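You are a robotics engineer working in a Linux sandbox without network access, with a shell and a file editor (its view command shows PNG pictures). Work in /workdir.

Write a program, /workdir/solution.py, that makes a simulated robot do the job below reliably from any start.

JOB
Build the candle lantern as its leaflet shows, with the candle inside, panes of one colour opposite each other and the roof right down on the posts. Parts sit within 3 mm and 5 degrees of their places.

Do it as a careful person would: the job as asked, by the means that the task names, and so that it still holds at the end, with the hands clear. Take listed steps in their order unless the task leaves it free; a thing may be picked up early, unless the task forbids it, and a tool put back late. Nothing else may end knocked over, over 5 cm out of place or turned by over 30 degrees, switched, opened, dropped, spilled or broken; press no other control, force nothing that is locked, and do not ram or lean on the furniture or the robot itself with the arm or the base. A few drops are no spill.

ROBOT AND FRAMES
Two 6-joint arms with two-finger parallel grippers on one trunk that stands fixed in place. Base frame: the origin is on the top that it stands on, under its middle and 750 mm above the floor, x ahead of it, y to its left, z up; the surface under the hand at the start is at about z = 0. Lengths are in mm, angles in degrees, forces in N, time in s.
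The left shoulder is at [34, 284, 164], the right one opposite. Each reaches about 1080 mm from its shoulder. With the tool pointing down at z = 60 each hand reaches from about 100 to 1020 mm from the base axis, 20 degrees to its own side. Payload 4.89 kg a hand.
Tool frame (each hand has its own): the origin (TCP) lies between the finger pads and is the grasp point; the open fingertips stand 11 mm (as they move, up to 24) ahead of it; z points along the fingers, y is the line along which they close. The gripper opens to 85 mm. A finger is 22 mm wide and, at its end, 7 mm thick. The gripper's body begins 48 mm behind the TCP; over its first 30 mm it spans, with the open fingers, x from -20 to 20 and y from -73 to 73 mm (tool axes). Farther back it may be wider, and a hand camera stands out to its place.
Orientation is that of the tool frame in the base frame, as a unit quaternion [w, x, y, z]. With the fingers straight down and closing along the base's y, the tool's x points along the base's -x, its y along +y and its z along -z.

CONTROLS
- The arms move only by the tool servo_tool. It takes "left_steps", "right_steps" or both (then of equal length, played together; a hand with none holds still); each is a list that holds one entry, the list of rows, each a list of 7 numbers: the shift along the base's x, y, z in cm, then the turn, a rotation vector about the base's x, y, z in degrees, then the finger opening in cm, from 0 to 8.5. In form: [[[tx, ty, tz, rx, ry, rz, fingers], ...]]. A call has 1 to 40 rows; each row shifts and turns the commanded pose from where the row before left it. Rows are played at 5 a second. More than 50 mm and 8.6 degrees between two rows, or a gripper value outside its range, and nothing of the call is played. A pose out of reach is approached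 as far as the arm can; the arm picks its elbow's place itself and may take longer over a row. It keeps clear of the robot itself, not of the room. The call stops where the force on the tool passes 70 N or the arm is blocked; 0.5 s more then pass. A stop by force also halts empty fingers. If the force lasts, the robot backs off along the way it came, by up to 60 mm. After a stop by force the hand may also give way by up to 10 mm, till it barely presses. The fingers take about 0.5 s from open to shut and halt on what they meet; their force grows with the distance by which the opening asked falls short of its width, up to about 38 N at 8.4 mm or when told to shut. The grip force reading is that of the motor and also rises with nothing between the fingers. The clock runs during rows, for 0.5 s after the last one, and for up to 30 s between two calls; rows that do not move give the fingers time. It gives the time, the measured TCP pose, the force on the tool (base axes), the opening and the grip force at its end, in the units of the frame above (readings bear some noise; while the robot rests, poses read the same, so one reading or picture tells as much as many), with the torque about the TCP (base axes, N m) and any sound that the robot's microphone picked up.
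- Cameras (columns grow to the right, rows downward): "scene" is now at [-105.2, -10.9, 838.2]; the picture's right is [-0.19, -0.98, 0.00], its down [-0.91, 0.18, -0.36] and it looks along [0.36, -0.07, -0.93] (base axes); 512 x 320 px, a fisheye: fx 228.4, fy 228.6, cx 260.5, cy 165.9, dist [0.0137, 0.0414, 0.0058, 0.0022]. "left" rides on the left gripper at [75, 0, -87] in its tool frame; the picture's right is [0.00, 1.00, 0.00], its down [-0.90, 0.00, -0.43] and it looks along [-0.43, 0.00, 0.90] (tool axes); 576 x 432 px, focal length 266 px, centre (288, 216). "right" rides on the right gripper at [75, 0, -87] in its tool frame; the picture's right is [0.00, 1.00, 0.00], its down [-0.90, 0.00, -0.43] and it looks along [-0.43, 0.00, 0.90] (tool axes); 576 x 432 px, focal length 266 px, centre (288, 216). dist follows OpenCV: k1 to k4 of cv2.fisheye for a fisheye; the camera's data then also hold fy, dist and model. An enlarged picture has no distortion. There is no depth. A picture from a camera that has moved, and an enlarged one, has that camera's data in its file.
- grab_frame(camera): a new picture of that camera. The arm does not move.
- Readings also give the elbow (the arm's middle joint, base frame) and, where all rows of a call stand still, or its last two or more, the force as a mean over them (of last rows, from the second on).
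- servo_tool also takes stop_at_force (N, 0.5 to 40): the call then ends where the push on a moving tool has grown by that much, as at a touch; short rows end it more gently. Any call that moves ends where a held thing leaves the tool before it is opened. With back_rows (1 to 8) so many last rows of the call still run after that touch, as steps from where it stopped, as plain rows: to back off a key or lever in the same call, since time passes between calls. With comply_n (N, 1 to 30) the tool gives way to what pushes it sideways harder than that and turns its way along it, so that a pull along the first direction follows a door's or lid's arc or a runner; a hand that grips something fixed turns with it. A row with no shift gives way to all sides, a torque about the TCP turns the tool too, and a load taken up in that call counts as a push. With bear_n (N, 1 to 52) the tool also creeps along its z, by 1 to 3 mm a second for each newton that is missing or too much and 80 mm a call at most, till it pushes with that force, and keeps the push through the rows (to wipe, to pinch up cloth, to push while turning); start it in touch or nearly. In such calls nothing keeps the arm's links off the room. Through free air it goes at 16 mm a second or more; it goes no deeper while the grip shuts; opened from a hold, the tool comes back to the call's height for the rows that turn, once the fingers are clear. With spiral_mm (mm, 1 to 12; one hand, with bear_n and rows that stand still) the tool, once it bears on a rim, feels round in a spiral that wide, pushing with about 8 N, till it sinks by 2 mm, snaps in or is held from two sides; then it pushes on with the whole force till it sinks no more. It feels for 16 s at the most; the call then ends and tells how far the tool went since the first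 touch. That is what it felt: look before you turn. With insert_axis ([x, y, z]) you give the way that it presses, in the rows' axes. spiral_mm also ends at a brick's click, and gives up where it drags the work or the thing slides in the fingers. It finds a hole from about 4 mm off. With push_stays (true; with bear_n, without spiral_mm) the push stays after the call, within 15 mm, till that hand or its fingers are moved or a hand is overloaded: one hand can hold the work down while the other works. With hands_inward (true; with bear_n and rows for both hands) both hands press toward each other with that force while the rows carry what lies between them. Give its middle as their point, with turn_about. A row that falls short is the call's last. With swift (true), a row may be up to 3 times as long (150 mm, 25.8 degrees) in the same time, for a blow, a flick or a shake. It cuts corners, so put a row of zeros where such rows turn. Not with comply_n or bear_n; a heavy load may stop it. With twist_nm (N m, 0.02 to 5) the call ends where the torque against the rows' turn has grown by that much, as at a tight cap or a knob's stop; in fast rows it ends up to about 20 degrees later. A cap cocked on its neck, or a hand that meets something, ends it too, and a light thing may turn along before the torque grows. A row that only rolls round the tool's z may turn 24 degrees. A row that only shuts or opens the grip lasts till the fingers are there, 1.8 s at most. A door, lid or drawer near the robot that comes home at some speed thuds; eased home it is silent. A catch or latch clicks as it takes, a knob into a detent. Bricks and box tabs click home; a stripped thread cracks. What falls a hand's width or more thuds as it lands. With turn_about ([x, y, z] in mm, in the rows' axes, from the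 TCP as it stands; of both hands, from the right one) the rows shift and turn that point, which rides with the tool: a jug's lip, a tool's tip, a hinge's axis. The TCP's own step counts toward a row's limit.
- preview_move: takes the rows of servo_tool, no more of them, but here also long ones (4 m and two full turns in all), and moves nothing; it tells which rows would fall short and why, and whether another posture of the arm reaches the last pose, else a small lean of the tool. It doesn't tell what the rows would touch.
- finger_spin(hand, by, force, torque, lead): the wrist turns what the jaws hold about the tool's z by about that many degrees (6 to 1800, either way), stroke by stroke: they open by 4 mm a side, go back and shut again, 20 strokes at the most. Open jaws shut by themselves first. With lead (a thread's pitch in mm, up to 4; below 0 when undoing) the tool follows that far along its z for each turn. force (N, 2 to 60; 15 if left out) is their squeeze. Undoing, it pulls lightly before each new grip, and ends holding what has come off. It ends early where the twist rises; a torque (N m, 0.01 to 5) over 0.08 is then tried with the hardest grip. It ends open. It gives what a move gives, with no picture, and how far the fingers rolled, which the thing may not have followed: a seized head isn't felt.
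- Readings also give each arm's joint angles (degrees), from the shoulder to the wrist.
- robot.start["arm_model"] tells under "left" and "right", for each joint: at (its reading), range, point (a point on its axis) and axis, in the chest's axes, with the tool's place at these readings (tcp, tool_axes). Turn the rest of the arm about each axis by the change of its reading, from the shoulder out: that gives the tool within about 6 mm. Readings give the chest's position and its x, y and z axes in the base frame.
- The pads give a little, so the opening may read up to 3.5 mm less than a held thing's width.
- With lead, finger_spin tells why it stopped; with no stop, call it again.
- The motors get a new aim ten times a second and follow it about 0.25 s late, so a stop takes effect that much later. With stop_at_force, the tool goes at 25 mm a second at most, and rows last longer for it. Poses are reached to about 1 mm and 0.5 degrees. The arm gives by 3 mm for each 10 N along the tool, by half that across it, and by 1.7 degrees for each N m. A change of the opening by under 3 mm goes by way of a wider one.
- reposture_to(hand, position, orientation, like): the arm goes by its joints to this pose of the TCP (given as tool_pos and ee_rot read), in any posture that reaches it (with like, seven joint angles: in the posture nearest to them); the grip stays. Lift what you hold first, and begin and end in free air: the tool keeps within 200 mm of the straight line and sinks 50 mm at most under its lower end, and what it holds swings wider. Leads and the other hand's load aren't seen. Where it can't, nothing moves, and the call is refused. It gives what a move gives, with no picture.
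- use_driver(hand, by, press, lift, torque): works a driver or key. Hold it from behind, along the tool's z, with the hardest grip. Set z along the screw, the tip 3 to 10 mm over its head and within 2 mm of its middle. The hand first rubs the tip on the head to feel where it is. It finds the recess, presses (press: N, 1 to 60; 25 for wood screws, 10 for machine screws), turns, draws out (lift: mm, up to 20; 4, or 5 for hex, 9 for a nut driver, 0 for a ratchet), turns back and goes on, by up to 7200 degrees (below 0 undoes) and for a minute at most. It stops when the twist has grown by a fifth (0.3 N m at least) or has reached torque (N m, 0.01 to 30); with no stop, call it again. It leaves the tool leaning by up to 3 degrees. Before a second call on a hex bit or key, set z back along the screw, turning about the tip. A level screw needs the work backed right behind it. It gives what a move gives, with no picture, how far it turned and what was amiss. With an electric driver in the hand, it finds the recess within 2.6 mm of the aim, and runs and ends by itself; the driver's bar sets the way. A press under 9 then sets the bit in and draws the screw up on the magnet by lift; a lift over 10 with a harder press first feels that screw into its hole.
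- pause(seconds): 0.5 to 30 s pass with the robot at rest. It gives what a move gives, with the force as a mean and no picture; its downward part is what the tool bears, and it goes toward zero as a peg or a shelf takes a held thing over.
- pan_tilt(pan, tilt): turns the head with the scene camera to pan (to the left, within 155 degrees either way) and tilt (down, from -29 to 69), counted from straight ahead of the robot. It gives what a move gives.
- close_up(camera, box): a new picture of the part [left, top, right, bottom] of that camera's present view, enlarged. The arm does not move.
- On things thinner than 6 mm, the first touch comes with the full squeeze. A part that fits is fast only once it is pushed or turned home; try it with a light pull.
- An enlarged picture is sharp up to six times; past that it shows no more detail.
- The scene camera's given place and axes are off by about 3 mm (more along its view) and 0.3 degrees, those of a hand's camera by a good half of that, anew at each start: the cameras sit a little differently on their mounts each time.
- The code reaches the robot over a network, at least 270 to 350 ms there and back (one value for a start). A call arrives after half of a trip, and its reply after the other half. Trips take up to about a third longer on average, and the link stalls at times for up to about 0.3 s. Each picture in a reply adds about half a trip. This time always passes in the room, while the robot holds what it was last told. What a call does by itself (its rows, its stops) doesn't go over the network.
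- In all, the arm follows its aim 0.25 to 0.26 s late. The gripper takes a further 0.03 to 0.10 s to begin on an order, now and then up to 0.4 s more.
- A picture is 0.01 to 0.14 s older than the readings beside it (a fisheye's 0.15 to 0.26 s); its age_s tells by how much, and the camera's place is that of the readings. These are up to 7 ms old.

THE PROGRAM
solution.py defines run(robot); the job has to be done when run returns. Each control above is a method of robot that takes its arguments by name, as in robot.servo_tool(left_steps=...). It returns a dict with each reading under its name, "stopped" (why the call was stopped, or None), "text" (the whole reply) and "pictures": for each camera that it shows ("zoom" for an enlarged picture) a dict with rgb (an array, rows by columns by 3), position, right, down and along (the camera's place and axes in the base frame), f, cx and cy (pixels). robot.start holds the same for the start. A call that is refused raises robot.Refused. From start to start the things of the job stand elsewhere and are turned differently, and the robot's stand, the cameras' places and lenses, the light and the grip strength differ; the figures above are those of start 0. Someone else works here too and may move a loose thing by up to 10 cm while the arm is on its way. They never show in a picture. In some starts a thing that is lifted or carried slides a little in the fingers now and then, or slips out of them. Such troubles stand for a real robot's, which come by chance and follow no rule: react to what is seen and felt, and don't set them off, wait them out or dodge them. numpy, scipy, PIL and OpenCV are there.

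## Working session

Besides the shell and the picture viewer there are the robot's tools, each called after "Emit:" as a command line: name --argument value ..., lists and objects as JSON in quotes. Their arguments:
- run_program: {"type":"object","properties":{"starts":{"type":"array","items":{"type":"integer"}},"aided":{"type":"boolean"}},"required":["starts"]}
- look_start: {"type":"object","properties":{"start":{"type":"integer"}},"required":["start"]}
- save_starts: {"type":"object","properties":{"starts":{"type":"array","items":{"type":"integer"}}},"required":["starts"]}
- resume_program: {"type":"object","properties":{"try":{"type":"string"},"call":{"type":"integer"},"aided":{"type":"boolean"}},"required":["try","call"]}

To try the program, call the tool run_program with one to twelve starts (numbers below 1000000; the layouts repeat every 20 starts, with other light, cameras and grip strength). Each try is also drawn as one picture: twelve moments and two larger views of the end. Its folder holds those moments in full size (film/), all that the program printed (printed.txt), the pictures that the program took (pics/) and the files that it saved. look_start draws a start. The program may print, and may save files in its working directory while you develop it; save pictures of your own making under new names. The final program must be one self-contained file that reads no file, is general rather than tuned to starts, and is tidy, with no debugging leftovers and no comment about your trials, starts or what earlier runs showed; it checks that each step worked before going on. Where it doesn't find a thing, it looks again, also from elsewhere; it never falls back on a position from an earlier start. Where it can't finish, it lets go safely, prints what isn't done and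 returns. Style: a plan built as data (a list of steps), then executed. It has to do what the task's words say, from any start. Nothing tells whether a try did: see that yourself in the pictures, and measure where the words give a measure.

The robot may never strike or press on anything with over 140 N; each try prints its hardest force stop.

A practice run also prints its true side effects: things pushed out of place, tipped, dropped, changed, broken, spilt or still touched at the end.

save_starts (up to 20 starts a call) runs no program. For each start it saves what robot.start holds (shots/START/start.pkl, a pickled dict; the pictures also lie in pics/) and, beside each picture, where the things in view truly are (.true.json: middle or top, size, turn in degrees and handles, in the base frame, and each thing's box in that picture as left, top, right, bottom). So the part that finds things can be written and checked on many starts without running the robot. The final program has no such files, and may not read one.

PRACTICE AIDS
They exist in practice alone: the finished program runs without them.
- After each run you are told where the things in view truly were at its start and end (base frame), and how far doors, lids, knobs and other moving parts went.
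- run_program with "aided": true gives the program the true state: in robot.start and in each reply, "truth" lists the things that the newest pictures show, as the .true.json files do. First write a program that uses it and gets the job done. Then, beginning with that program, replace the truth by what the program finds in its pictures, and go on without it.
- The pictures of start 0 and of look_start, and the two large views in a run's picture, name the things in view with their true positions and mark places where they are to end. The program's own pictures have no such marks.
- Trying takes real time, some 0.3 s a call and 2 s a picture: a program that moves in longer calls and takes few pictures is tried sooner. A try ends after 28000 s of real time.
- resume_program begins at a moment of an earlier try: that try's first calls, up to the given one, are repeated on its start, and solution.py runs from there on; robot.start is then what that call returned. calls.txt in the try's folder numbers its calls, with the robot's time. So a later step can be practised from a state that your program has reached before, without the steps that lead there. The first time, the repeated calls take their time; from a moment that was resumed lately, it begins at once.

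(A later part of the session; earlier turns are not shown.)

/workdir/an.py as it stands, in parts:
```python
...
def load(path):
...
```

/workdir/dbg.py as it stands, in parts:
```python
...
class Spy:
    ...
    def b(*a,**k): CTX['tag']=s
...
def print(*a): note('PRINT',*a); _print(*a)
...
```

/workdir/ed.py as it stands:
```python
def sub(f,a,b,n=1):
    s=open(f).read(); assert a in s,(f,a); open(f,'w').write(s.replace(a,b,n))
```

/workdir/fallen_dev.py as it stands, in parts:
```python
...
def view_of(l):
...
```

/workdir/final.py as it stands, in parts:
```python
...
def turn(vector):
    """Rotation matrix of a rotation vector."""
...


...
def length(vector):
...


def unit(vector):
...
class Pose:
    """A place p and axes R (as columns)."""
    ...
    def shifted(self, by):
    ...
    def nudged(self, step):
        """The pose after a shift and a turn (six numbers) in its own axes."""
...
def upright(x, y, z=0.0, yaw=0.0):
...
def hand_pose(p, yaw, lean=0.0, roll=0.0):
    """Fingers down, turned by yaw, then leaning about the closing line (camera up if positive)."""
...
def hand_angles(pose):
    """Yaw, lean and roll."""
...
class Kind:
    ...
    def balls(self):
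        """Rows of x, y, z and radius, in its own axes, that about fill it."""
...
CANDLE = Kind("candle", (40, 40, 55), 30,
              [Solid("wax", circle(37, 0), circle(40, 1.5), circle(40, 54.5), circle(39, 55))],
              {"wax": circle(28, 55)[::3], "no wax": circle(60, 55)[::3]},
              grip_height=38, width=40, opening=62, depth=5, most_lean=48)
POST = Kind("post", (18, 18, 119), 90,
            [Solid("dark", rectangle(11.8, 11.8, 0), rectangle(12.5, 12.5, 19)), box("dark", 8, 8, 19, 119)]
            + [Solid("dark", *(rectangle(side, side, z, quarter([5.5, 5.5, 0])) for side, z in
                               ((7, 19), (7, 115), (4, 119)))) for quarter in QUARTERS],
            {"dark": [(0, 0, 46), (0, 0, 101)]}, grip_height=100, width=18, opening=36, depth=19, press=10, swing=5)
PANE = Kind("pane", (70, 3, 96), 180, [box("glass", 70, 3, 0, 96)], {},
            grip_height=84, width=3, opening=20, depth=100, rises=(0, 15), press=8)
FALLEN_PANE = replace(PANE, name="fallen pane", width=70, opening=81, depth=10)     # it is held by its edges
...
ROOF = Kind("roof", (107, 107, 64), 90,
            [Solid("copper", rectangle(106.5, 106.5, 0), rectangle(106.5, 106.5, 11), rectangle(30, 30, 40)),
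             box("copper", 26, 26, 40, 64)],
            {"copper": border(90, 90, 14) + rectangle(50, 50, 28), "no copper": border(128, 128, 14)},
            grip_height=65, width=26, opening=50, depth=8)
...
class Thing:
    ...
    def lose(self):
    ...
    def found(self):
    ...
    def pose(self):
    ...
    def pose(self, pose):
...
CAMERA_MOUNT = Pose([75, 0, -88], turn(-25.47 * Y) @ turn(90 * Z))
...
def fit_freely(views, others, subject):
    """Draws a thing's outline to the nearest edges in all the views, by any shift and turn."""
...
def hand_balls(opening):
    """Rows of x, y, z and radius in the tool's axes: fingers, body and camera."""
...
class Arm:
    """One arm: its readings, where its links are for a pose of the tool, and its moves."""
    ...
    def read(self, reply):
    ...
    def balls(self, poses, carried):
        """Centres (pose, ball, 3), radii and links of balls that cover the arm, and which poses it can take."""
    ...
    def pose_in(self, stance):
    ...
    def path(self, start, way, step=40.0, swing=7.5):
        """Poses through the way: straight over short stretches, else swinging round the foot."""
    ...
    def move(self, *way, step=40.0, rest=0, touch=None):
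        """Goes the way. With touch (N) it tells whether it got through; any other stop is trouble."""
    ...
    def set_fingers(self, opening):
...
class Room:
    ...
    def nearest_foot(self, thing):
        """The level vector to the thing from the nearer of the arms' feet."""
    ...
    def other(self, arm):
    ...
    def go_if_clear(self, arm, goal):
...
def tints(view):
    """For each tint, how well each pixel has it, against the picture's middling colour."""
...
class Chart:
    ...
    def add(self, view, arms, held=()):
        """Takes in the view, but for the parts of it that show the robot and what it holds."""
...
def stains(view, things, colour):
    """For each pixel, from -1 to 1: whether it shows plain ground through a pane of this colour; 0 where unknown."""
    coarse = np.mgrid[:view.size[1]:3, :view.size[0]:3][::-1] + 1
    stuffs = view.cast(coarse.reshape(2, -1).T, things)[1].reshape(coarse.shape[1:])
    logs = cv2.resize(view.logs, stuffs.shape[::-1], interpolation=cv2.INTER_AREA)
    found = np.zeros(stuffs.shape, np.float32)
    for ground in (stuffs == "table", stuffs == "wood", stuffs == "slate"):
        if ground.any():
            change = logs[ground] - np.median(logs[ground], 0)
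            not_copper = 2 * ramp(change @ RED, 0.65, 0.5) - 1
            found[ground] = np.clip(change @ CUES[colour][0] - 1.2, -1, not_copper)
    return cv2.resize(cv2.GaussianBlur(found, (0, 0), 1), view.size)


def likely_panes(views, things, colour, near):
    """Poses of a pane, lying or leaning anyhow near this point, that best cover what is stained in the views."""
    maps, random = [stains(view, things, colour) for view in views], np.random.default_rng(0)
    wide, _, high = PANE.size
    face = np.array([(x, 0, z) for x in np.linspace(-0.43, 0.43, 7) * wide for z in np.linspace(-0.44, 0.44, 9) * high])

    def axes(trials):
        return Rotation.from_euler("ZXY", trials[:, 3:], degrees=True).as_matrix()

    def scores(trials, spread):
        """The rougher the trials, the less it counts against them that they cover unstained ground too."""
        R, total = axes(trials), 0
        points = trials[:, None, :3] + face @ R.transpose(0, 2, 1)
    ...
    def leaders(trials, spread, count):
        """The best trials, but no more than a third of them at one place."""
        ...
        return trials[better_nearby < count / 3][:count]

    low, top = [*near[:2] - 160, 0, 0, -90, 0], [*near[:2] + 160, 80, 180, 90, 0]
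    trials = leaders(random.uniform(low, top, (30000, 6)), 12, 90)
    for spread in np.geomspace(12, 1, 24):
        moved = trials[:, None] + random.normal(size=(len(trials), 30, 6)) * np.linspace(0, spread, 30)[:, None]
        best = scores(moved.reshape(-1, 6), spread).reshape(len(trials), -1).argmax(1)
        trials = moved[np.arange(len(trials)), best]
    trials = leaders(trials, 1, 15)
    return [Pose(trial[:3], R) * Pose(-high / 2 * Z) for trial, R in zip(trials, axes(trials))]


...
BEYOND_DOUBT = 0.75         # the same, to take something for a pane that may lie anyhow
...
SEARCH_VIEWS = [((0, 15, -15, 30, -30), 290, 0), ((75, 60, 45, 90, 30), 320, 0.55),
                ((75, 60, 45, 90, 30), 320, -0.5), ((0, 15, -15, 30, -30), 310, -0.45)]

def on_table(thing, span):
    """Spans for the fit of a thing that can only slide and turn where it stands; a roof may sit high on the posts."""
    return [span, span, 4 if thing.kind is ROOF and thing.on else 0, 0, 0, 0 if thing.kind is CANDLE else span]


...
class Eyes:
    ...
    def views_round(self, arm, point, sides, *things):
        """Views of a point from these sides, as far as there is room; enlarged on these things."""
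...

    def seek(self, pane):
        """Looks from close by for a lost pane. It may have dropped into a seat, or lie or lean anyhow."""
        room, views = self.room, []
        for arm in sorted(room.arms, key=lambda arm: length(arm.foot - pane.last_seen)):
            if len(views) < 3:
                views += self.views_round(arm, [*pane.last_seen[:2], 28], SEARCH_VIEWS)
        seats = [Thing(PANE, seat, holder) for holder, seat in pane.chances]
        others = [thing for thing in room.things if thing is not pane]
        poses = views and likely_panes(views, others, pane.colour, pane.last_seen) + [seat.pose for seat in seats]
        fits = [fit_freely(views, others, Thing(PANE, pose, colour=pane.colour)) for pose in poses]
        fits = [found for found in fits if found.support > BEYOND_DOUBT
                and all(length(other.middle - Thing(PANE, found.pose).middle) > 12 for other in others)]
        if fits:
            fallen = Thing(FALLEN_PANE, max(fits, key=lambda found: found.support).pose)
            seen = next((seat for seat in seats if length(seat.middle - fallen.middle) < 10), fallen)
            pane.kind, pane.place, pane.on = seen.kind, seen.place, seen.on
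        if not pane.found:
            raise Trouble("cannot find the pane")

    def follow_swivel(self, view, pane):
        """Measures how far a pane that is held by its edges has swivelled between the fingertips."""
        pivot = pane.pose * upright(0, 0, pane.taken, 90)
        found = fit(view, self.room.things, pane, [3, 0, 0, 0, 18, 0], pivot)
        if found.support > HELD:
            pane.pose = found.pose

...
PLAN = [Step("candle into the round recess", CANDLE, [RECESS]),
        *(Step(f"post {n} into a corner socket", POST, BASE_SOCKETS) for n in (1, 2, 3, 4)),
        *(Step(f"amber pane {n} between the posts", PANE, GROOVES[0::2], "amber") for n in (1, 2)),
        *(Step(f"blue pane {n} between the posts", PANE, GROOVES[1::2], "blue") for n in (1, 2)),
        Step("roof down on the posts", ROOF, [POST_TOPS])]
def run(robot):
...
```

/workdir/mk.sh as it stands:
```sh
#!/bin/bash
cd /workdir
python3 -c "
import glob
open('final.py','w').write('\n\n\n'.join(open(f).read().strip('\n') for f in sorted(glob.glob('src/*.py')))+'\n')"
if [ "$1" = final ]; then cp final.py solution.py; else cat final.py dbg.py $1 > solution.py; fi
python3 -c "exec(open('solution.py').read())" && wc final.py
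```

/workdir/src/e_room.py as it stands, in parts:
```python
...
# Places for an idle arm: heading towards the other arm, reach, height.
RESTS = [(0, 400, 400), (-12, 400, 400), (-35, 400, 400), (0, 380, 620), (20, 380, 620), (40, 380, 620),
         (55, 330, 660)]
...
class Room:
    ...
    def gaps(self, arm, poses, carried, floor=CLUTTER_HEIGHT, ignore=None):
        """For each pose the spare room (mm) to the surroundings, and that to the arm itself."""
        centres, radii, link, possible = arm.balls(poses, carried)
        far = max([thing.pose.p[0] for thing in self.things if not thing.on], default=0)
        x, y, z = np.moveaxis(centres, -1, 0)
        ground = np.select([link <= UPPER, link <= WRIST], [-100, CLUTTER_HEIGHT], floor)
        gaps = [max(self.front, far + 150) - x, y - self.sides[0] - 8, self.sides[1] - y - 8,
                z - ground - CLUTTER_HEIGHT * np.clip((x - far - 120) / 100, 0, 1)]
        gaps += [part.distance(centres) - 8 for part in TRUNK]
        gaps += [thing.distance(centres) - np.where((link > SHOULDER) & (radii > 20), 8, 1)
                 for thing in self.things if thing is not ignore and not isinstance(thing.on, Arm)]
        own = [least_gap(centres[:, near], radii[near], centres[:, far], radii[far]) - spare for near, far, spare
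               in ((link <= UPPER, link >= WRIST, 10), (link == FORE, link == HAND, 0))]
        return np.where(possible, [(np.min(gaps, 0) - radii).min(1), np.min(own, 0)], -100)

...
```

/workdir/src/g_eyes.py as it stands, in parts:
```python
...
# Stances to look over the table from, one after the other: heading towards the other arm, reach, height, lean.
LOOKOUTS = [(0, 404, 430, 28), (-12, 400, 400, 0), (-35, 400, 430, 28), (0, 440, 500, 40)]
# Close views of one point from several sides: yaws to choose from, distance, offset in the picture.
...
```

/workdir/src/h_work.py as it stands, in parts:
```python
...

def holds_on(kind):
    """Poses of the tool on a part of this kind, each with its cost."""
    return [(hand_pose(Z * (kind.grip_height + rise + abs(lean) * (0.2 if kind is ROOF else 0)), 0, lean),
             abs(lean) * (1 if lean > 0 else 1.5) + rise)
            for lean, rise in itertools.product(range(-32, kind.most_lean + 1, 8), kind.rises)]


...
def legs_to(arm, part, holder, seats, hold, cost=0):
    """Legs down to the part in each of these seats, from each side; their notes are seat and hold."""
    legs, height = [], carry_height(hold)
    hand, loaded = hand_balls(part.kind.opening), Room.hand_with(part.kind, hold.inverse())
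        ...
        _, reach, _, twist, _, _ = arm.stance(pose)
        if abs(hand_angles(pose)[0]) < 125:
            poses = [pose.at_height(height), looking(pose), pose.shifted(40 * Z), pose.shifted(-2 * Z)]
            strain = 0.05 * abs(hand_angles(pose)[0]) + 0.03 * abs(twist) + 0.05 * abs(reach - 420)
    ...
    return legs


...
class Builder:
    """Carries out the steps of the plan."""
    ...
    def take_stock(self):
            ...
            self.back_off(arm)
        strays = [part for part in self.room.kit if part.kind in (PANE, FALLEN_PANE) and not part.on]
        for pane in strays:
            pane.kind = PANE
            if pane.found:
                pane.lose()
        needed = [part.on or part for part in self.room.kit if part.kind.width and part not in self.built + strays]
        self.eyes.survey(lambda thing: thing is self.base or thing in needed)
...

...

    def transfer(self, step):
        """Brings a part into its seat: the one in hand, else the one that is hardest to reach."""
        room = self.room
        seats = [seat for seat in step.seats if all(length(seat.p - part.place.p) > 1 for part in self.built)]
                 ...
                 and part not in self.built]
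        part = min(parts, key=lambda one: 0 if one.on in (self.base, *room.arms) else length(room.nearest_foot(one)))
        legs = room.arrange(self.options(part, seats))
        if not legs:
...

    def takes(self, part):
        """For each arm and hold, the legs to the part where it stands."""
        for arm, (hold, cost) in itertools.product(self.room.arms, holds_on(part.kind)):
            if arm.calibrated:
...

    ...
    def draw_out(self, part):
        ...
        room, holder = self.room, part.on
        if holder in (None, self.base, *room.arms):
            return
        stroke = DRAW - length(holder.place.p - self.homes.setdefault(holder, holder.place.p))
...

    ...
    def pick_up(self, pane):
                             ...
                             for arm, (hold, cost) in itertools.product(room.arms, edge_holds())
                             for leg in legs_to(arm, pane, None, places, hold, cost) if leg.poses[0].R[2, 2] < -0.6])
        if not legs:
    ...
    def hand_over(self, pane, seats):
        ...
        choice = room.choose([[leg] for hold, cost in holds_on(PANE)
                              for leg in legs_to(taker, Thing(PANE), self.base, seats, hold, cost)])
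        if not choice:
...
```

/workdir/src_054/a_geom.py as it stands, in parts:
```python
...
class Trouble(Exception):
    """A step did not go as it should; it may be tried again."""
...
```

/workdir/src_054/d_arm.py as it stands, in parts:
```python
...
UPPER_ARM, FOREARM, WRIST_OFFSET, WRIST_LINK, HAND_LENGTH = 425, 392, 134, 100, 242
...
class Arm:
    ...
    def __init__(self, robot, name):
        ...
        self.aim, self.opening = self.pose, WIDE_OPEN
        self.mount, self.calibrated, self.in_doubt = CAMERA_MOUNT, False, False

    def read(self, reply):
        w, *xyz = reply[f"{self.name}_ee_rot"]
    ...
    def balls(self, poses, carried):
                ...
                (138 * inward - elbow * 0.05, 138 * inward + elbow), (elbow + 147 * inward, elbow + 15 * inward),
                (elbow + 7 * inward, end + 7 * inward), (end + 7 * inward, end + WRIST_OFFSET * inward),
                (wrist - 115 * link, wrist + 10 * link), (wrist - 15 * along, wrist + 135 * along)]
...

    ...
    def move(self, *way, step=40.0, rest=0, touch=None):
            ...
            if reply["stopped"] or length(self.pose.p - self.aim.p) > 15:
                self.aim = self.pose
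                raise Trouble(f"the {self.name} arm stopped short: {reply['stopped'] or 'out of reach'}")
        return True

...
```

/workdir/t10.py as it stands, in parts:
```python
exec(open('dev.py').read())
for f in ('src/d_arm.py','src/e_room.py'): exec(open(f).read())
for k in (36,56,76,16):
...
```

View /workdir/pics/a.png

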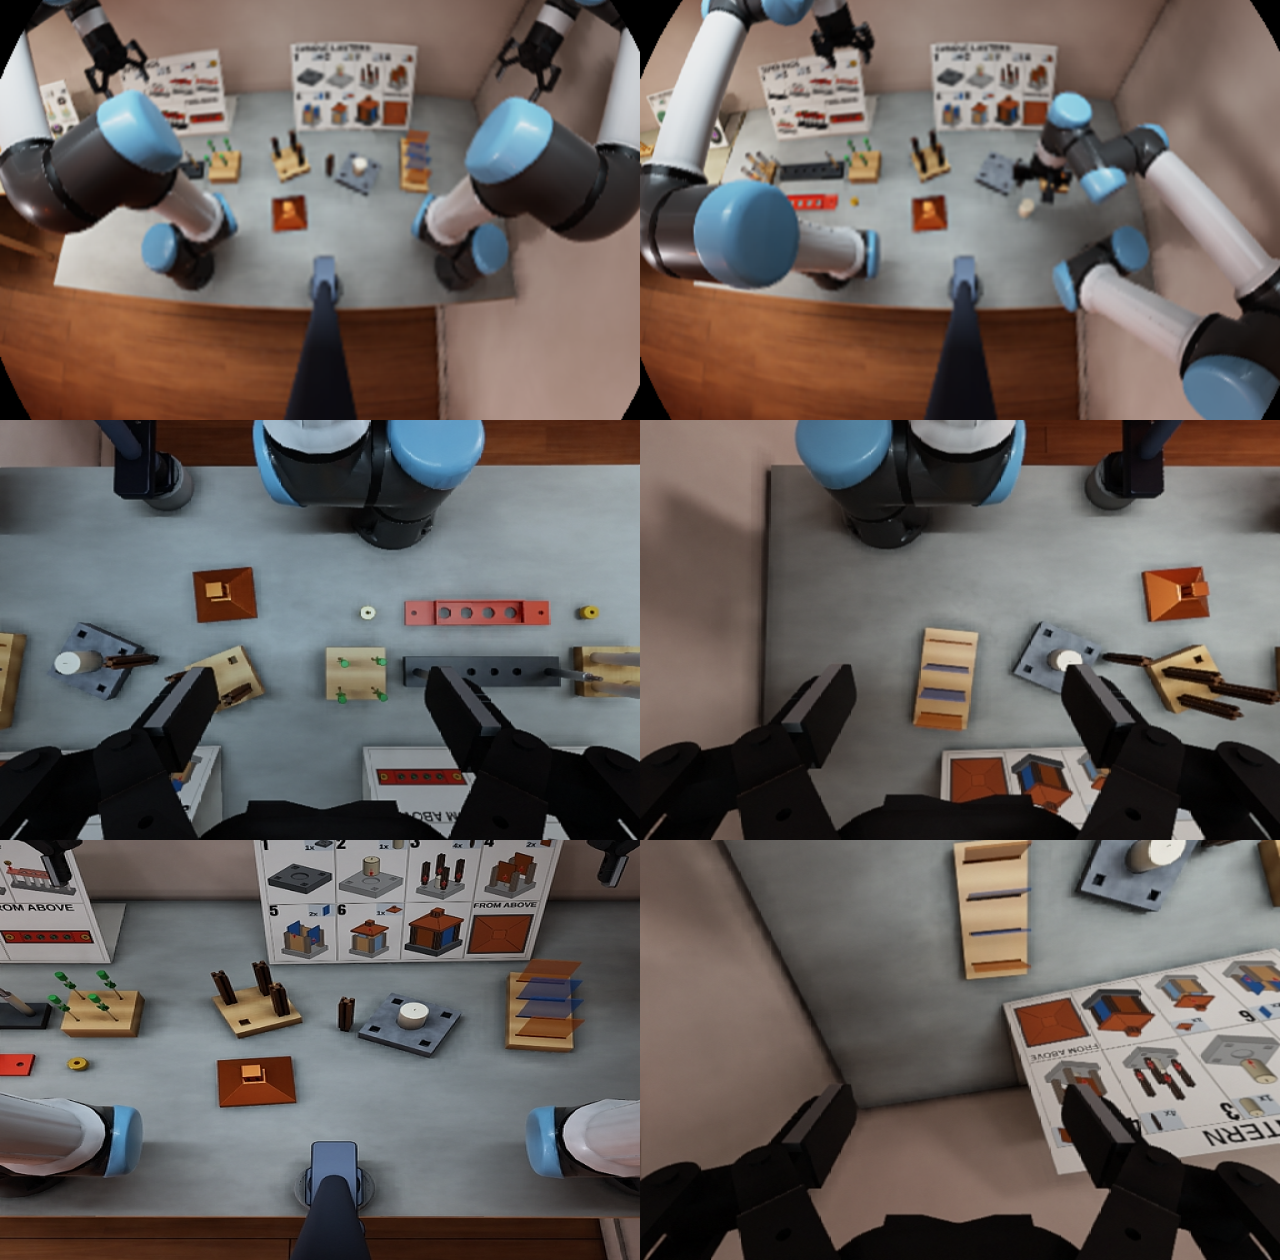

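```bash
cd /workdir; cat > t81.py <<'E'
exec(open('fallen_dev.py').read())
import collections
L=load('runs/062_start304')
for i,px in ((21,[(768-640)*576/640,(500-420)*432/420]),(21,[(762-640)*576/640,(700-420)*432/420]),(24,[(790-640)*576/640,(980-840)*432/420])):
    v=view_of(L[i]); d=v.camera.R@np.array([*(np.array(px)-v.centre)/v.f,1]); print(v.camera.p-d*v.camera.p[2]/d[2])
D=collections.defaultdict(list)
for f in sorted(glob.glob('runs/0[2-6]*/notes.txt')):
    m=re.search(r'survey \[([^\]]*)\]',open(f).read())
    if m: D[int(f.split('start')[1].split('/')[0])%20].append(tuple(round(float(x)) for x in m[1].split()))
for k in sorted(D): print(k,sorted(set(D[k])))
E
python3 t81.py
```

```text
[  28.23982669 -644.00449877    0.        ]
[ 453.76034373 -643.48009758    0.        ]
[ 441.3426768  -646.36653986    0.        ]
0 [(-592, 736), (-588, 736)]
1 [(-644, 736), (-640, 736), (-636, 736)]
2 [(-644, 736), (-640, 736)]
3 [(-544, 736), (-540, 736)]
4 [(-644, 736), (-640, 736)]
5 [(-544, 736), (-540, 736)]
6 [(-544, 736), (-540, 736)]
7 [(-544, 736), (-540, 736)]
8 [(-592, 736), (-588, 736)]
9 [(-540, 736)]
10 [(-540, 736)]
11 [(-592, 736), (-588, 736)]
12 [(-544, 736), (-540, 736)]
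13 [(-544, 736), (-540, 736)]
14 [(-540, 736)]
15 [(-540, 736)]
16 [(-858, 736), (-855, 736), (-844, 736), (-840, 736), (-836, 736)]
17 [(-744, 736), (-740, 736), (-736, 736)]
18 [(-540, 736)]
19 [(-544, 736), (-540, 736)]
```

```bash
cd /workdir; cat > t82.py <<'E'
exec(open('fallen_dev.py').read())
class R: start=pickle.load(open(sorted(glob.glob('shots/*/start.pkl'))[0],'rb'))
arm=Arm(R,'right')
a=arm.pose_in([-12,400,400,0,0,0]); b=arm.pose_in([-35,400,430,0,28,0])
P=arm.path(a,[b])
c,r,link,ok=arm.balls(P,hand_balls(85))
for k in range(len(P)): print(k+1,np.round(P[k].p),[round((c[k,link==j,1]-r[link==j]).min()) for j in range(9)],[round((c[k,link==j,0]+r[link==j]).max()) for j in range(9)], np.round(c[k,link==5][0]))
E
python3 t82.py; grep -h "blocked" runs/*/notes.txt runs/*/printed.txt 2>/dev/null | sed 's/.*(\(left\|right\) hand)/\1/' | cut -c1-80 | sort | uniq -c; grep -l "blocked" runs/*/printed.txt; head -c 600 runs/062_start304/calls.txt; ls runs/062_start304 runs/062_start304/pics | head -20
```

```text
1 [ 459. -399.  406.] [-486, -423, -339, -442, -541, -541, -451, -448, -475] [126, 163, 154, 82, 392, 428, 533, 525, 499] [ 350. -499.  657.]
2 [ 438. -423.  412.] [-486, -424, -343, -437, -565, -565, -485, -483, -499] [126, 174, 164, 99, 386, 432, 533, 526, 488] [ 344. -523.  669.]
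3 [ 416. -443.  418.] [-486, -426, -348, -434, -588, -588, -520, -518, -520] [126, 185, 174, 116, 379, 434, 529, 524, 475] [ 337. -546.  679.]
4 [ 393. -460.  424.] [-486, -428, -353, -432, -612, -612, -554, -552, -539] [126, 196, 183, 134, 371, 435, 523, 520, 462] [ 329. -570.  686.]
5 [ 372. -475.  430.] [-486, -431, -359, -430, -635, -635, -587, -586, -555] [126, 206, 192, 151, 361, 434, 514, 512, 447] [ 319. -593.  691.]
     25 right: the arm was blocked (forearm on something outside); the commanded pose is
      1 right: the arm was blocked; the commanded pose is now the measured one [ 202.  -
runs/009_start0/printed.txt
runs/062_start304/printed.txt
1 0.2 s preview_move
2 2.0 s servo_tool
3 2.4 s preview_move
4 4.3 s servo_tool
5 5.8 s pan_tilt
6 6.2 s preview_move
7 9.0 s servo_tool
8 9.3 s preview_move
9 11.9 s servo_tool
10 12.3 s grab_frame
11 12.8 s grab_frame
12 13.4 s close_up
13 15.0 s preview_move
14 15.3 s preview_move
15 19.5 s servo_tool
16 19.9 s close_up
17 20.4 s preview_move
18 20.7 s preview_move
19 24.2 s servo_tool
20 24.5 s close_up
21 25.0 s preview_move
22 27.3 s servo_tool
23 27.6 s preview_move
24 33.3 s servo_tool
25 33.6 s close_up
26 34.4 s preview_move
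27 38.8 s servo_tool
28 39.2 s preview_move
29 40.9 s servoruns/062_start304:
calls.txt
film
film.png
log.pkl
notes.txt
pics
printed.txt
solution.py

runs/062_start304/pics:
000_left.json
000_left.png
000_right.json
000_right.png
000_scene.json
000_scene.png
012_left.json
012_left.png
013_right.json
```

```bash
cd /workdir; for d in runs/0*; do if grep -q "left the tool\|left the fingers\|slid in" $d/printed.txt 2>/dev/null && ! grep -q "^# test" $d/solution.py; then echo "$d: $(grep 'left the tool\|left the fingers\|slid in' $d/printed.txt | cut -c1-70 | head -2 | tr '\n' '|') $(tail -1 $d/printed.txt | cut -c1-30)"; fi; done; grep -l "lantern is built" runs/*/printed.txt | wc -l; sed -n '/^class View/,$p' src/c_edges.py; sed -n 1,17p src/c_edges.py
```

```text
runs/023_start110: candle into the round recess: the candle slid in the fingers| The lantern is built.
runs/023_start112: post 1 into a corner socket: the post slid in the fingers| The lantern is built.
runs/024_start133: blue pane 1 between the posts: the pane slid in the fingers|blue pane 1 between the posts: the pane slid in the fingers| The lantern is built.
runs/024_start143: blue pane 2 between the posts: the pane slid in the fingers| Clearing the left hand: the le
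runs/025_start151: amber pane 2 between the posts: the pane slid in the fingers| The lantern is built.
runs/026_start143: amber pane 1 between the posts: the pane slid in the fingers| Clearing the left hand: the le
runs/029_start200: blue pane 2 between the posts: the pane slid in the fingers| The lantern is built.
runs/029_start201: amber pane 2 between the posts: the pane slid in the fingers|blue pane 1 between the posts: the pane slid in the fingers| The lantern is built.
runs/030_start1008: blue pane 2 between the posts: the right arm stopped short: stopped in| Giving up, as it failed 6 time
runs/030_start1010: blue pane 1 between the posts: the pane slid in the fingers| The lantern is built.
runs/032_start1008: stopped in row 5 (right hand): the held thing left the tool; the comma| 0.3 [([283.0, -279.0, 63.0], 1
runs/033_start1015: blue pane 1 between the posts: the pane slid in the fingers|blue pane 2 between the posts: the pane slid in the fingers| The lantern is built.
runs/033_start1019: roof down on the posts: the roof has left the fingers| Giving up, as it failed 6 time
runs/033_start1023: roof down on the posts: the left arm stopped short: stopped in row 6 (| The lantern is built.
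runs/042_start1033: blue pane 2 between the posts: the pane slid in the fingers|roof down on the posts: the right arm stopped short: stopped in row 6 | The lantern is built.
runs/050_start1038: roof down on the posts: the right arm stopped short: stopped in row 6 | The lantern is built.
runs/050_start1044: amber pane 1 between the posts: the right arm stopped short: stopped i| The lantern is built.
runs/050_start1045: candle into the round recess: the candle slid in the fingers| The lantern is built.
runs/051_start1048: candle into the round recess: the candle slid in the fingers|amber pane 2 between the posts: the pane slid in the fingers| The lantern is built.
runs/051_start1052: amber pane 2 between the posts: the right arm stopped short: stopped i| Giving up, as it failed 6 time
runs/051_start1054: amber pane 2 between the posts: the pane slid in the fingers| The lantern is built.
runs/058_start326: <run_path>.Trouble: the right arm stopped short: stopped in row 8 (rig| <run_path>.Trouble: the right 
runs/060_start326: x: the right arm stopped short: stopped in row 9 (right hand): the hel| back 67.4
157
class View:
    """A picture and the camera that took it."""

    def __init__(self, picture, arm=None):
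        self.logs = np.log(picture["rgb"].astype(np.float32) + 15)
        self.size = np.array(self.logs.shape[1::-1])
        self.f, self.centre = picture["f"], np.array([picture["cx"], picture["cy"]]) - 0.5
        self.camera = Pose(picture["position"], np.transpose([picture[axis] for axis in ("right", "down", "along")]))
        self.hand, self.slopes = [], {}
        if arm:
            self.tool, self.camera = arm.pose, arm.pose * arm.mount
            self.hand = [Thing(gripper(arm.width), arm.pose)]

    def project(self, points, camera=None):
        local = (camera or self.camera).inverse()(points)
        return local[..., :2] / np.maximum(local[..., 2:], 1) * self.f + self.centre

    def shows(self, pixels, margin=4):
        return ((pixels > margin) & (pixels < self.size - 1 - margin)).all(-1)

    def cast(self, pixels, things):
        """The distance and the stuff of what is seen at each pixel."""
        rays = unit(np.column_stack([(pixels - self.centre) / self.f, np.ones(len(pixels))])) @ self.camera.R.T
        distances, stuffs = [np.full(len(pixels), 1e4)], ["table"]
        for thing in things + self.hand:
            pose = thing.pose
            eye, local = pose.inverse()(self.camera.p), rays @ pose.R
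            for solid in thing.kind.solids:
                facing = solid.planes[:, :3] @ local.T + 1e-12
                reach = -(solid.planes[:, :3] @ eye + solid.planes[:, 3])[:, None] / facing
                enter, leave = np.where(facing < 0, reach, 0).max(0), np.where(facing > 0, reach, 1e4).min(0)
                distances.append(np.where(enter < leave, enter, np.inf))
                stuffs.append(thing.colour or solid.stuff)
        return np.min(distances, 0), np.array(stuffs)[np.argmin(distances, 0)]

    def steps(self, edges, pixels, blur):
        """The step in each edge point's cue, into its solid, at these pixels (trial, point, 2)."""
        found = np.zeros(pixels.shape[:2])
        for stuff in set(edges.stuffs):
            if (stuff, blur) not in self.slopes:
                cue = cv2.GaussianBlur(self.logs @ CUES[stuff][0].astype(np.float32), (0, 0), blur)
                slopes = [cv2.Scharr(cue, -1, *order) for order in ((1, 0), (0, 1))]
                self.slopes[stuff, blur] = np.dstack(slopes) * np.float32(np.hypot(blur, 1.2) * 2.5 / 32)
            own = edges.stuffs == stuff
            slope = cv2.remap(self.slopes[stuff, blur], pixels[:, own].astype(np.float32), None, cv2.INTER_CUBIC)
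            found[:, own] = -(slope * edges.normals[own]).sum(-1)
        return found


class Edges:
    """Points of a thing's outline, and of what stands on it, that a view should show."""

    def __init__(self, view, things, subject, ends=False):
        """With ends, for a part in the hand: only the outline's upper and lower end, and each counts as much."""
        points, normals, stuffs = [np.zeros((0, 3))], [np.zeros((0, 2))], []
        for thing in [subject] + [thing for thing in things if thing.on is subject and thing.kind is POST]:
            for solid in thing.kind.solids:
                stuff, corners = thing.colour or solid.stuff, thing.pose(solid.corners)
                if stuff not in CUES or view.camera.inverse()(corners)[:, 2].min() < 20:
                    continue
                pixels = view.project(corners)
                hull = cv2.convexHull(pixels.astype(np.float32), returnPoints=False)[:, 0]
                for a, b in zip(hull, np.roll(hull, -1)):
                    along = pixels[b] - pixels[a]
                    count = int(min(length(along), 400) / (3 if ends else 5) + 0.75)
                    shares = (np.arange(count) + 0.5) / max(count, 1)
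                    points.append(corners[a] + np.outer(shares, corners[b] - corners[a]))
                    normals.append(np.tile(unit(along)[::-1] * [1, -1], (count, 1)))
                    stuffs += [stuff] * count
        points, normals, stuffs = np.vstack(points), np.vstack(normals), np.array(stuffs, str)
        pixels = view.project(points)
        (_, distance), (inside, outside) = (np.split(part, 2) for part in
                                            view.cast(np.vstack([pixels - normals, pixels + 3 * normals]), things))
        keep = view.shows(pixels) & (inside == stuffs) & (outside != stuffs)
        keep &= distance > length(points - view.camera.p) - 10
        for stuff, (_, rivals) in CUES.items():
            keep &= (stuffs != stuff) | ~np.isin(outside, rivals)
        if ends:
            keep &= np.abs(normals[:, 1]) > 0.7
            stuffs = np.where(stuffs == "wax", "shaded wax", stuffs)
        self.view, self.normals, self.stuffs = view, normals[keep], stuffs[keep]
        group = (self.normals[:, 1] > 0).astype(int) * ends
        self.shares = 1 / np.bincount(group, minlength=1)[group] / max(len(set(group)), 1)
        self.points = subject.pose.inverse()(points[keep])
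        play = np.where(self.stuffs == "dark", 0.9, 0.4)        # the posts stand loosely in their sockets
        self.slack = np.maximum(1, play * view.f / length(points[keep] - view.camera.p))

    def match(self, pose, reach=3.0):
        """Finds the picture's edge next to each point, and how clear it is."""
        offsets = np.arange(-reach, reach + 0.01, 0.2)
        pixels = self.view.project(pose(self.points)) + np.outer(offsets, self.slack)[..., None] * self.normals
        steps = self.view.steps(self, pixels, 1.0)
        self.found = pixels[steps.argmax(0), np.arange(len(self.points))]
        self.strengths = np.maximum(steps.max(0), 0) * (np.abs(offsets[steps.argmax(0)]) < reach - 0.1)
        self.weights = np.minimum(self.strengths, 1)

    def misses(self, pose, camera=None):
        return ((self.view.project(pose(self.points), camera) - self.found) * self.normals).sum(1) / self.slack


@dataclass
class Fit:
    pose: Pose
    support: float = 0          # the share of the outline that is where it should be
    contrast: float = 0         # the same, with each point counted by how stark its edge is
    edges: Edges = None


def fit(view, things, subject, spans, pivot=None, ends=False):
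    """Lays a thing's outline on a view, by shifts and turns of up to spans in the pivot's axes."""
    kept, start = subject.place, subject.pose
    pivot = pivot or start
    axes = np.diag(np.array(spans, float))[np.nonzero(spans)]

    def pose_at(shares):
        return pivot.nudged(shares @ axes) * pivot.inverse() * start

    shares, scales, stride = np.zeros(len(axes)), np.ones(len(axes)), np.inf
    while True:
        subject.place = kept * start.inverse() * pose_at(shares)
        edges = Edges(view, things, subject, ends)
        subject.place = kept
        if len(edges.points) < (2 if ends else 12):
            return Fit(start)
        if stride <= 1.5:
            break
        pixels = view.project(pose_at(shares)(edges.points))
        drifts = np.array([view.project(pose_at(shares + axis)(edges.points)) - pixels for axis in np.diag(scales)])
        reaches = np.maximum(length(drifts).max(1), 1)
        stride = max(1, (np.prod(2 * reaches) * max(len(pixels), 30) / 150000) ** (1 / len(axes)))
        counts = np.ceil(reaches / stride).astype(int)
        grid = np.array(list(itertools.product(*(np.linspace(-1, 1, 2 * count + 1) for count in counts))))
        steps = view.steps(edges, pixels + np.tensordot(grid, drifts, 1), max(1, round(0.5 * stride)))
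        trials = shares + grid * scales
        scores = np.tanh(np.maximum(steps, -0.5) / 2.5) @ edges.shares - 0.08 * (trials ** 2).sum(1)
        shares = np.clip(trials[scores.argmax()], -2, 2)
        scales *= np.minimum(1.3 / counts, 0.7)
    worth = np.sqrt(edges.shares * min(len(edges.shares), 4 if ends else 100))
    for reach in (3.0, 2.0):
        edges.match(pose_at(shares), reach)
        shares = least_squares(lambda x: np.append(edges.misses(pose_at(x)) * edges.weights * worth, x), shares,
                               bounds=(-2.5, 2.5), loss="soft_l1", f_scale=0.7, xtol=1e-3).x
    pose = pose_at(shares)
    shares = edges.shares * (np.abs(edges.misses(pose)) < 1.5)
    return Fit(pose, (edges.weights > 0.5) @ shares, np.tanh(edges.strengths / 2.5) @ shares, edges)


def fit_freely(views, others, subject):
    """Draws a thing's outline to the nearest edges in all the views, by any shift and turn."""
    start, pivot, x = subject.pose, Pose(subject.middle), np.zeros(6)

    def pose_at(x):
        return pivot.nudged(8 * x) * pivot.inverse() * start

    def misses(x):
        pose = pose_at(x)
        return np.concatenate([x] + [edges.misses(pose) * edges.weights for edges in outlines])

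    for reach in (10, 7, 4, 3, 2):
        subject = replace(subject, place=pose_at(x), on=None)
        outlines = [Edges(view, others + [subject], subject) for view in views]
        outlines = [edges for edges in outlines if len(edges.points)]
        for edges in outlines:
            edges.match(subject.pose, reach)
        x = least_squares(misses, x, loss="cauchy", f_scale=reach / 3, xtol=1e-3).x
    strengths = np.concatenate([np.zeros(4)] + [edges.strengths * (np.abs(edges.misses(pose_at(x))) < 1.5)
                                                for edges in outlines])
    return Fit(pose_at(x), np.mean(strengths > 0.5))


def adjust_mount(mount, fits):
    """The camera's place on the tool, and the pose of a thing on the table, from fits of it in several views."""
    def pose_at(x):
        return fits[0].pose.at_height(0).nudged([x[6], x[7], 0, 0, 0, x[8]])

    def misses(x):
        return np.concatenate([x[:6] / MOUNT_DOUBT * 2] + [
            edges.misses(pose_at(x), edges.view.tool * mount.nudged(x[:6])) * edges.weights
            for edges in (one.edges for one in fits)])

    x = least_squares(misses, least_squares(misses, np.zeros(9)).x, loss="soft_l1", f_scale=0.7).x
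    return mount.nudged(x[:6]), pose_at(x)


# ---------------------------------------------------------------- measuring by outlines

CAMERA_MOUNT = Pose([75, 0, -88], turn(-25.47 * Y) @ turn(90 * Z))
MOUNT_DOUBT = np.array([2, 2, 2, 0.25, 0.25, 0.25])
WIDE_OPEN = 85.0
BRIGHT, WARM, RED = np.array([[1 / 3, 1 / 3, 1 / 3], [1, 0, -1], [1, -1, 0]])
# For each stuff: the mix of log colours that steps up by 1 or more at its outline, except against these.
CUES = {"dark": (-BRIGHT / 0.25, ("hole", "hand")),
        "hole": (-BRIGHT / 0.2, ("dark", "hand")),
        "wood": (WARM / 0.25, ("dark", "hole", "amber", "copper")),
        "copper": ((WARM + RED) / 0.6, ("amber",)),
        "wax": ((WARM + BRIGHT) / 0.25, ("wood", "amber", "copper")),
        "shaded wax": (WARM / 0.15, ()),
        "amber": (WARM / 0.2, ("copper",)),
        "blue": (-WARM / 0.2, ())}
```

```bash
cd /workdir; cat > t83.py <<'E'
exec(open('fallen_dev.py').read())
import collections
from multiprocessing import Pool
class R: start=pickle.load(open(sorted(glob.glob('shots/*/start.pkl'))[0],'rb'))
arm=Arm(R,'right')
def one(run):
    try: L=load(run); wall=float(re.search(r'survey \[([^\]]*)\]',open(run+'/notes.txt').read())[1].split()[0])
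    except Exception: return []
    P=[Pose(*l['arms'][1]) for l in L]
    c,r,link,ok=arm.balls(P,hand_balls(85)); w=c[:,link==5]; inward=unit(w[:,-1]-w[:,0])
    g=(w[:,0]-37*inward)[:,1]-42-wall-8
    k=g.argmin(); return [(int(run.split('start')[1])%20,round(g[k]),L[k]['tag'])]
with Pool(4) as p: X_=sum(p.map(one,glob.glob('runs/04*')+glob.glob('runs/03*')),[])
D=collections.defaultdict(set)
for a,*b in X_: D[a].add(tuple(b))
for k in sorted(D): print(k,sorted(D[k])[:5])
E
python3 t83.py
```

```text
1 [(117, 'take')]
2 [(138, 'survey'), (139, 'survey')]
3 [(38, 'survey'), (39, 'survey')]
4 [(102, 'cal')]
5 [(39, 'survey')]
10 [(-22, 'take')]
11 [(87, 'survey'), (87, 'take')]
12 [(-22, 'survey')]
13 [(36, 'take')]
14 [(-22, 'survey'), (38, 'take')]
15 [(41, 'survey')]
16 [(170, 'cal'), (174, 'cal')]
18 [(-21, 'survey')]
19 [(-24, 'cal'), (-23, 'cal'), (40, 'survey')]
```

```bash
cd /workdir; python3 - <<'E'
from ed import sub
sub('src/d_arm.py',"(end + 7 * inward, end + WRIST_OFFSET * inward)","(end - 20 * inward, end + WRIST_OFFSET * inward)")
sub('src/e_room.py',"(-12, 400, 400)","(-10, 400, 400)")
sub('src/g_eyes.py',"(-12, 400, 400, 0)","(-10, 400, 400, 0)")
sub('src/d_arm.py',"""        self.mount, self.calibrated, self.in_doubt = CAMERA_MOUNT, False, False
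""","""        self.mount, self.calibrated, self.in_doubt = CAMERA_MOUNT, False, False
        self.berth = 8      # that it gives the side walls; it grows when the arm is blocked
""")
sub('src/d_arm.py',"""                self.aim = self.pose
                raise Trouble(f"the {self.name} arm stopped""","""                self.aim = self.pose
                self.berth += 15 * ("blocked" in (reply["stopped"] or ""))
                raise Trouble(f"the {self.name} arm stopped""")
sub('src/e_room.py',"y - self.sides[0] - 8, self.sides[1] - y - 8,","y - self.sides[0] - arm.berth, self.sides[1] - y - arm.berth,")
E
./mk.sh; rm -rf src_063; cp -r src src_063; sed -n 30,99p src/a_geom.py
```

```text
 1630 10250 83655 final.py
def turn(vector):
    """Rotation matrix of a rotation vector."""
    return cv2.Rodrigues(np.radians(np.array(vector, float)))[0]


def turn_vector(matrix):
    return Rotation.from_matrix(matrix).as_rotvec(degrees=True)


def wrap(angle, period=360.0):
    return (angle + period / 2) % period - period / 2


def length(vector):
    return np.linalg.norm(vector, axis=-1)


def unit(vector):
    return vector / np.maximum(length(vector), 1e-9)[..., None]


class Pose:
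    """A place p and axes R (as columns)."""

    def __init__(self, p=(0, 0, 0), R=np.eye(3)):
        self.p, self.R = np.array(p, float), np.array(R, float)

    def __call__(self, points):
        return np.asarray(points, float) @ self.R.T + self.p

    def __mul__(self, other):
        return Pose(self(other.p), self.R @ other.R)

    def inverse(self):
        back = np.linalg.inv(self.R)
        return Pose(-back @ self.p, back)

    def shifted(self, by):
        return Pose(self.p + by, self.R)

    def at_height(self, z):
        return Pose([self.p[0], self.p[1], z], self.R)

    def nudged(self, step):
        """The pose after a shift and a turn (six numbers) in its own axes."""
        return self * Pose(step[:3], turn(step[3:]))

    @property
    def yaw(self):
        return np.degrees(np.arctan2(self.R[1, 0] - self.R[0, 1], self.R[0, 0] + self.R[1, 1]))


def upright(x, y, z=0.0, yaw=0.0):
    return Pose([x, y, z], turn(Z * yaw))


def angle_between(a, b):
    return np.degrees(np.arccos(np.clip(((a.R * b.R).sum() - 1) / 2, -1, 1)))


def hand_pose(p, yaw, lean=0.0, roll=0.0):
    """Fingers down, turned by yaw, then leaning about the closing line (camera up if positive)."""
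    return Pose(p, turn(Z * yaw) @ turn(Y * lean) @ turn(X * roll) @ DOWN)


def hand_angles(pose):
    """Yaw, lean and roll."""
    R = pose.R @ DOWN
    return np.degrees([np.arctan2(R[1, 0], R[0, 0]), np.arcsin(np.clip(-R[2, 0], -1, 1)), np.arctan2(R[2, 1], R[2, 2])])
```

```bash
cd /workdir; python3 - <<'E'
from ed import sub
f='src/f_chart.py'
sub(f,'''    """For each pixel, from -1 to 1: whether it shows plain ground through a pane of this colour; 0 where unknown."""
''','''    """For each pixel, from -1 to 1: whether something of this colour lies over plain ground; 0 where unknown."""
''')
sub(f,'''    found = np.zeros(stuffs.shape, np.float32)
    for ground in (stuffs == "table", stuffs == "wood", stuffs == "slate"):
        if ground.any():
''','''    found = np.zeros(stuffs.shape, np.float32)
    for ground in (stuffs == "table", stuffs == "wood", stuffs == "slate"):
        if colour == "dark":
            found[ground] = 2 * tints(view)["dark"][1::3, 1::3][ground] - 1
        elif ground.any():
''')
sub(f,'''def likely_panes(views, things, colour, near):
    """Poses of a pane, lying or leaning anyhow near this point, that best cover what is stained in the views."""
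    maps, random = [stains(view, things, colour) for view in views], np.random.default_rng(0)
    wide, _, high = PANE.size
''','''def likely_poses(views, things, part):
    """Poses of a lost pane or post, lying or leaning anyhow, that best cover what is stained in the views."""
    maps, random = [stains(view, things, part.colour or "dark") for view in views], np.random.default_rng(0)
    (wide, _, high), near = part.kind.size, part.last_seen
''')
sub(f,'''    trials = leaders(trials, 1, 15)
    return [Pose(trial[:3], R) * Pose(-high / 2 * Z) for trial, R in zip(trials, axes(trials))]
''','''    trials = leaders(trials, 1, 15 if part.kind is PANE else 6)
    turns = [(0, 0)] if part.kind is PANE else itertools.product((0, 180), (0, 30, 60))
    return [Pose(trial[:3], R @ turn(flip * X) @ turn(roll * Z)) * Pose(-high / 2 * Z)
            for flip, roll in turns for trial, R in zip(trials, axes(trials))]
''')
f='src/g_eyes.py'
s=open(f).read(); a=s.index('    def seek(self, pane)'); b=s.index('    def follow_swivel')
s=s[:a]+'''    def seek(self, part):
        """Looks from close by for a lost pane or post. It may have dropped into a seat, or lie or lean anyhow."""
        room, kind, views = self.room, part.kind, []
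        for arm in sorted(room.arms, key=lambda arm: length(arm.foot - part.last_seen)):
            if len(views) < 3:
                views += self.views_round(arm, [*part.last_seen[:2], 28], SEARCH_VIEWS)
        seats = [Thing(kind, seat, holder) for holder, seat in part.chances if holder]
        others = [thing for thing in room.things if thing is not part]
        poses = views and likely_poses(views, others, part) + [seat.pose for seat in seats]
        fits = [fit_freely(views, others, Thing(kind, pose, colour=part.colour)) for pose in poses]
        fits = [found for found in fits if found.support > BEYOND_DOUBT
                and all(length(other.middle - Thing(kind, found.pose).middle) > 12 for other in others)]
        if fits:
            fallen = Thing(FALLEN_PANE if kind is PANE else kind, max(fits, key=lambda found: found.support).pose)
            seen = next((seat for seat in seats if length(seat.middle - fallen.middle) < 10), fallen)
            part.kind, part.place, part.on = seen.kind, seen.place, seen.on
        if not part.found:
            raise Trouble(f"cannot find the {kind.name}")

'''+s[b:]
open(f,'w').write(s)
sub(f,'''def on_table(thing, span):
    """Spans for the fit of a thing that can only slide and turn where it stands; a roof may sit high on the posts."""
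    return [span, span, 4 if thing.kind is ROOF and thing.on else 0, 0, 0, 0 if thing.kind is CANDLE else span]
''','''def on_table(thing, span):
    """Spans for the fit of a thing that can only slide and turn where it rests; a roof may sit high on the posts."""
    return [span, span, 4 if thing.kind is ROOF and thing.on else 0, 0, 0, 0 if thing.kind is CANDLE else span]
''')
sub('src/c_edges.py',"    pivot = pivot or start\n","    pivot = pivot or upright(*subject.middle, start.yaw)\n")
f='src/h_work.py'
sub(f,'''def holds_on(kind):
    """Poses of the tool on a part of this kind, each with its cost."""
    return [(hand_pose(Z * (kind.grip_height + rise + abs(lean) * (0.2 if kind is ROOF else 0)), 0, lean),
             abs(lean) * (1 if lean > 0 else 1.5) + rise)
            for lean, rise in itertools.product(range(-32, kind.most_lean + 1, 8), kind.rises)]
''','''def holds_on(kind, fallen=False):
    """Poses of the tool on a part of this kind, each with its cost. A fallen post is held aslant, to stand it up."""
    for lean, rise in itertools.product(range(-32, kind.most_lean + 1, 8), kind.rises):
        yield (hand_pose(Z * (kind.grip_height + rise + abs(lean) * (0.2 if kind is ROOF else 0)), 0, lean),
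               abs(lean) * (1 if lean > 0 else 1.5) + rise)
    for lean in (-45, -38, 45, 52) if kind is POST and fallen else ():
        yield hand_pose(86 * Z, 0, lean).shifted([-17.5 * np.sign(lean), 0, 17]), 60
''')
sub(f,"        if abs(hand_angles(pose)[0]) < 125:\n","        if abs(hand_angles(pose)[0]) < 125 and pose.R[2, 2] < -0.6:\n")
sub(f,"hold, cost) if leg.poses[0].R[2, 2] < -0.6])","hold, cost)])")
sub(f,'''part.kind in (PANE, FALLEN_PANE) and not part.on]
        for pane in strays:
            pane.kind = PANE
            if pane.found:
                pane.lose()
''','''part.kind in (POST, PANE, FALLEN_PANE) and not part.on]
        for part in strays:
            part.kind = POST if part.kind is POST else PANE
            if part.found:
                part.lose()
''')
sub(f,'''        for pane in strays:
            self.eyes.seek(pane)
''','''        for part in strays:
            self.eyes.seek(part)
''')
sub(f,'''        part = min(parts, key=lambda one: 0 if one.on in (self.base, *room.arms) else length(room.nearest_foot(one)))
''','''        part = min(parts, key=lambda one: length(room.nearest_foot(one)) if self.in_store(one) else 0)
''')
sub(f,'''    def transfer(self, step):
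        """Brings a part into its seat: the one in hand, else the one that is hardest to reach."""
''','''    def in_store(self, part):
        return part.on not in (None, self.base, *self.room.arms)

    def transfer(self, step):
        """Brings a part into its seat: the one already under way, else the one that is hardest to reach."""
''')
sub(f,"        if holder in (None, self.base, *room.arms):\n","        if not self.in_store(part):\n")
sub(f,"holds_on(part.kind)):","holds_on(part.kind, not part.on)):")
E
cat > x_post.py <<'E'
# test: each post is let go once on its way
del PLAN[5:]
DROPPED=set(); RNG=[]
_lift0=Builder.lift
def lift0(b,arm,part):
    _lift0(b,arm,part)
    if part.kind is not POST or CTX['step'] in DROPPED: return
    DROPPED.add(CTX['step'])
    if not RNG: RNG.append(np.random.default_rng(int(abs(b.robot.start['left_force'][0])*1000+b.robot.start['left_tool_pos'][0]*10)))
    rng=RNG[0]
    b.room.rise(arm,256)
    for k in range(9):
        g=arm.aim.shifted((b.base.pose.p-arm.aim.p)*[1,1,0]*rng.uniform(.35,.7)); 
        if b.room.go_if_clear(arm,g.nudged([0,0,0,*rng.uniform(-4,4,2),rng.uniform(-30,30)])): break
    arm.set_fingers(36); arm.move(arm.aim.shifted(40*Z),rest=4); arm.set_fingers(0)
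    raise Trouble('DROP')
Builder.lift=lift0
ATTEMPTS=4
E
./mk.sh x_post.py; python3 - <<'E'
exec(open('/workdir/final.py').read())
for h,c in list(holds_on(POST,True))[-4:]:
    print(h.p.round(1), h.R[:,2].round(2), h([(11,0,23.4),(-11,0,23.4)]).round(1).tolist(), h([80,0,-98]).round())
E
```

```text
 1639 10359 84382 final.py
[ 17.5   0.  103. ] [ 0.71  0.   -0.71] [[26.3, 0.0, 78.7], [41.8, 0.0, 94.2]] [-108.    0.  116.]
[ 17.5   0.  103. ] [ 0.62  0.   -0.79] [[23.2, 0.0, 77.8], [40.6, 0.0, 91.3]] [-106.    0.  131.]
[-17.5   0.  103. ] [-0.71  0.   -0.71] [[-41.8, 0.0, 94.2], [-26.3, 0.0, 78.7]] [ -5.   0. 229.]
[-17.5   0.  103. ] [-0.79  0.   -0.62] [[-42.7, 0.0, 97.3], [-29.2, 0.0, 79.9]] [ 10.   0. 226.]
```

```bash
cd /workdir; sed -i 's/\[-17.5 \* np.sign(lean), 0, 17\]/[17.5 * np.sign(lean), 0, 17]/' src/h_work.py; python3 - <<'E'
from ed import sub
sub('src/h_work.py',"hand_pose(86 * Z, 0, lean).shifted([17.5 * np.sign(lean), 0, 17]), 60","hand_pose([17.5 * np.sign(lean), 0, kind.grip_height], 0, lean), 60")
E
./mk.sh x_post.py
```

```text
 1639 10357 84379 final.py
```

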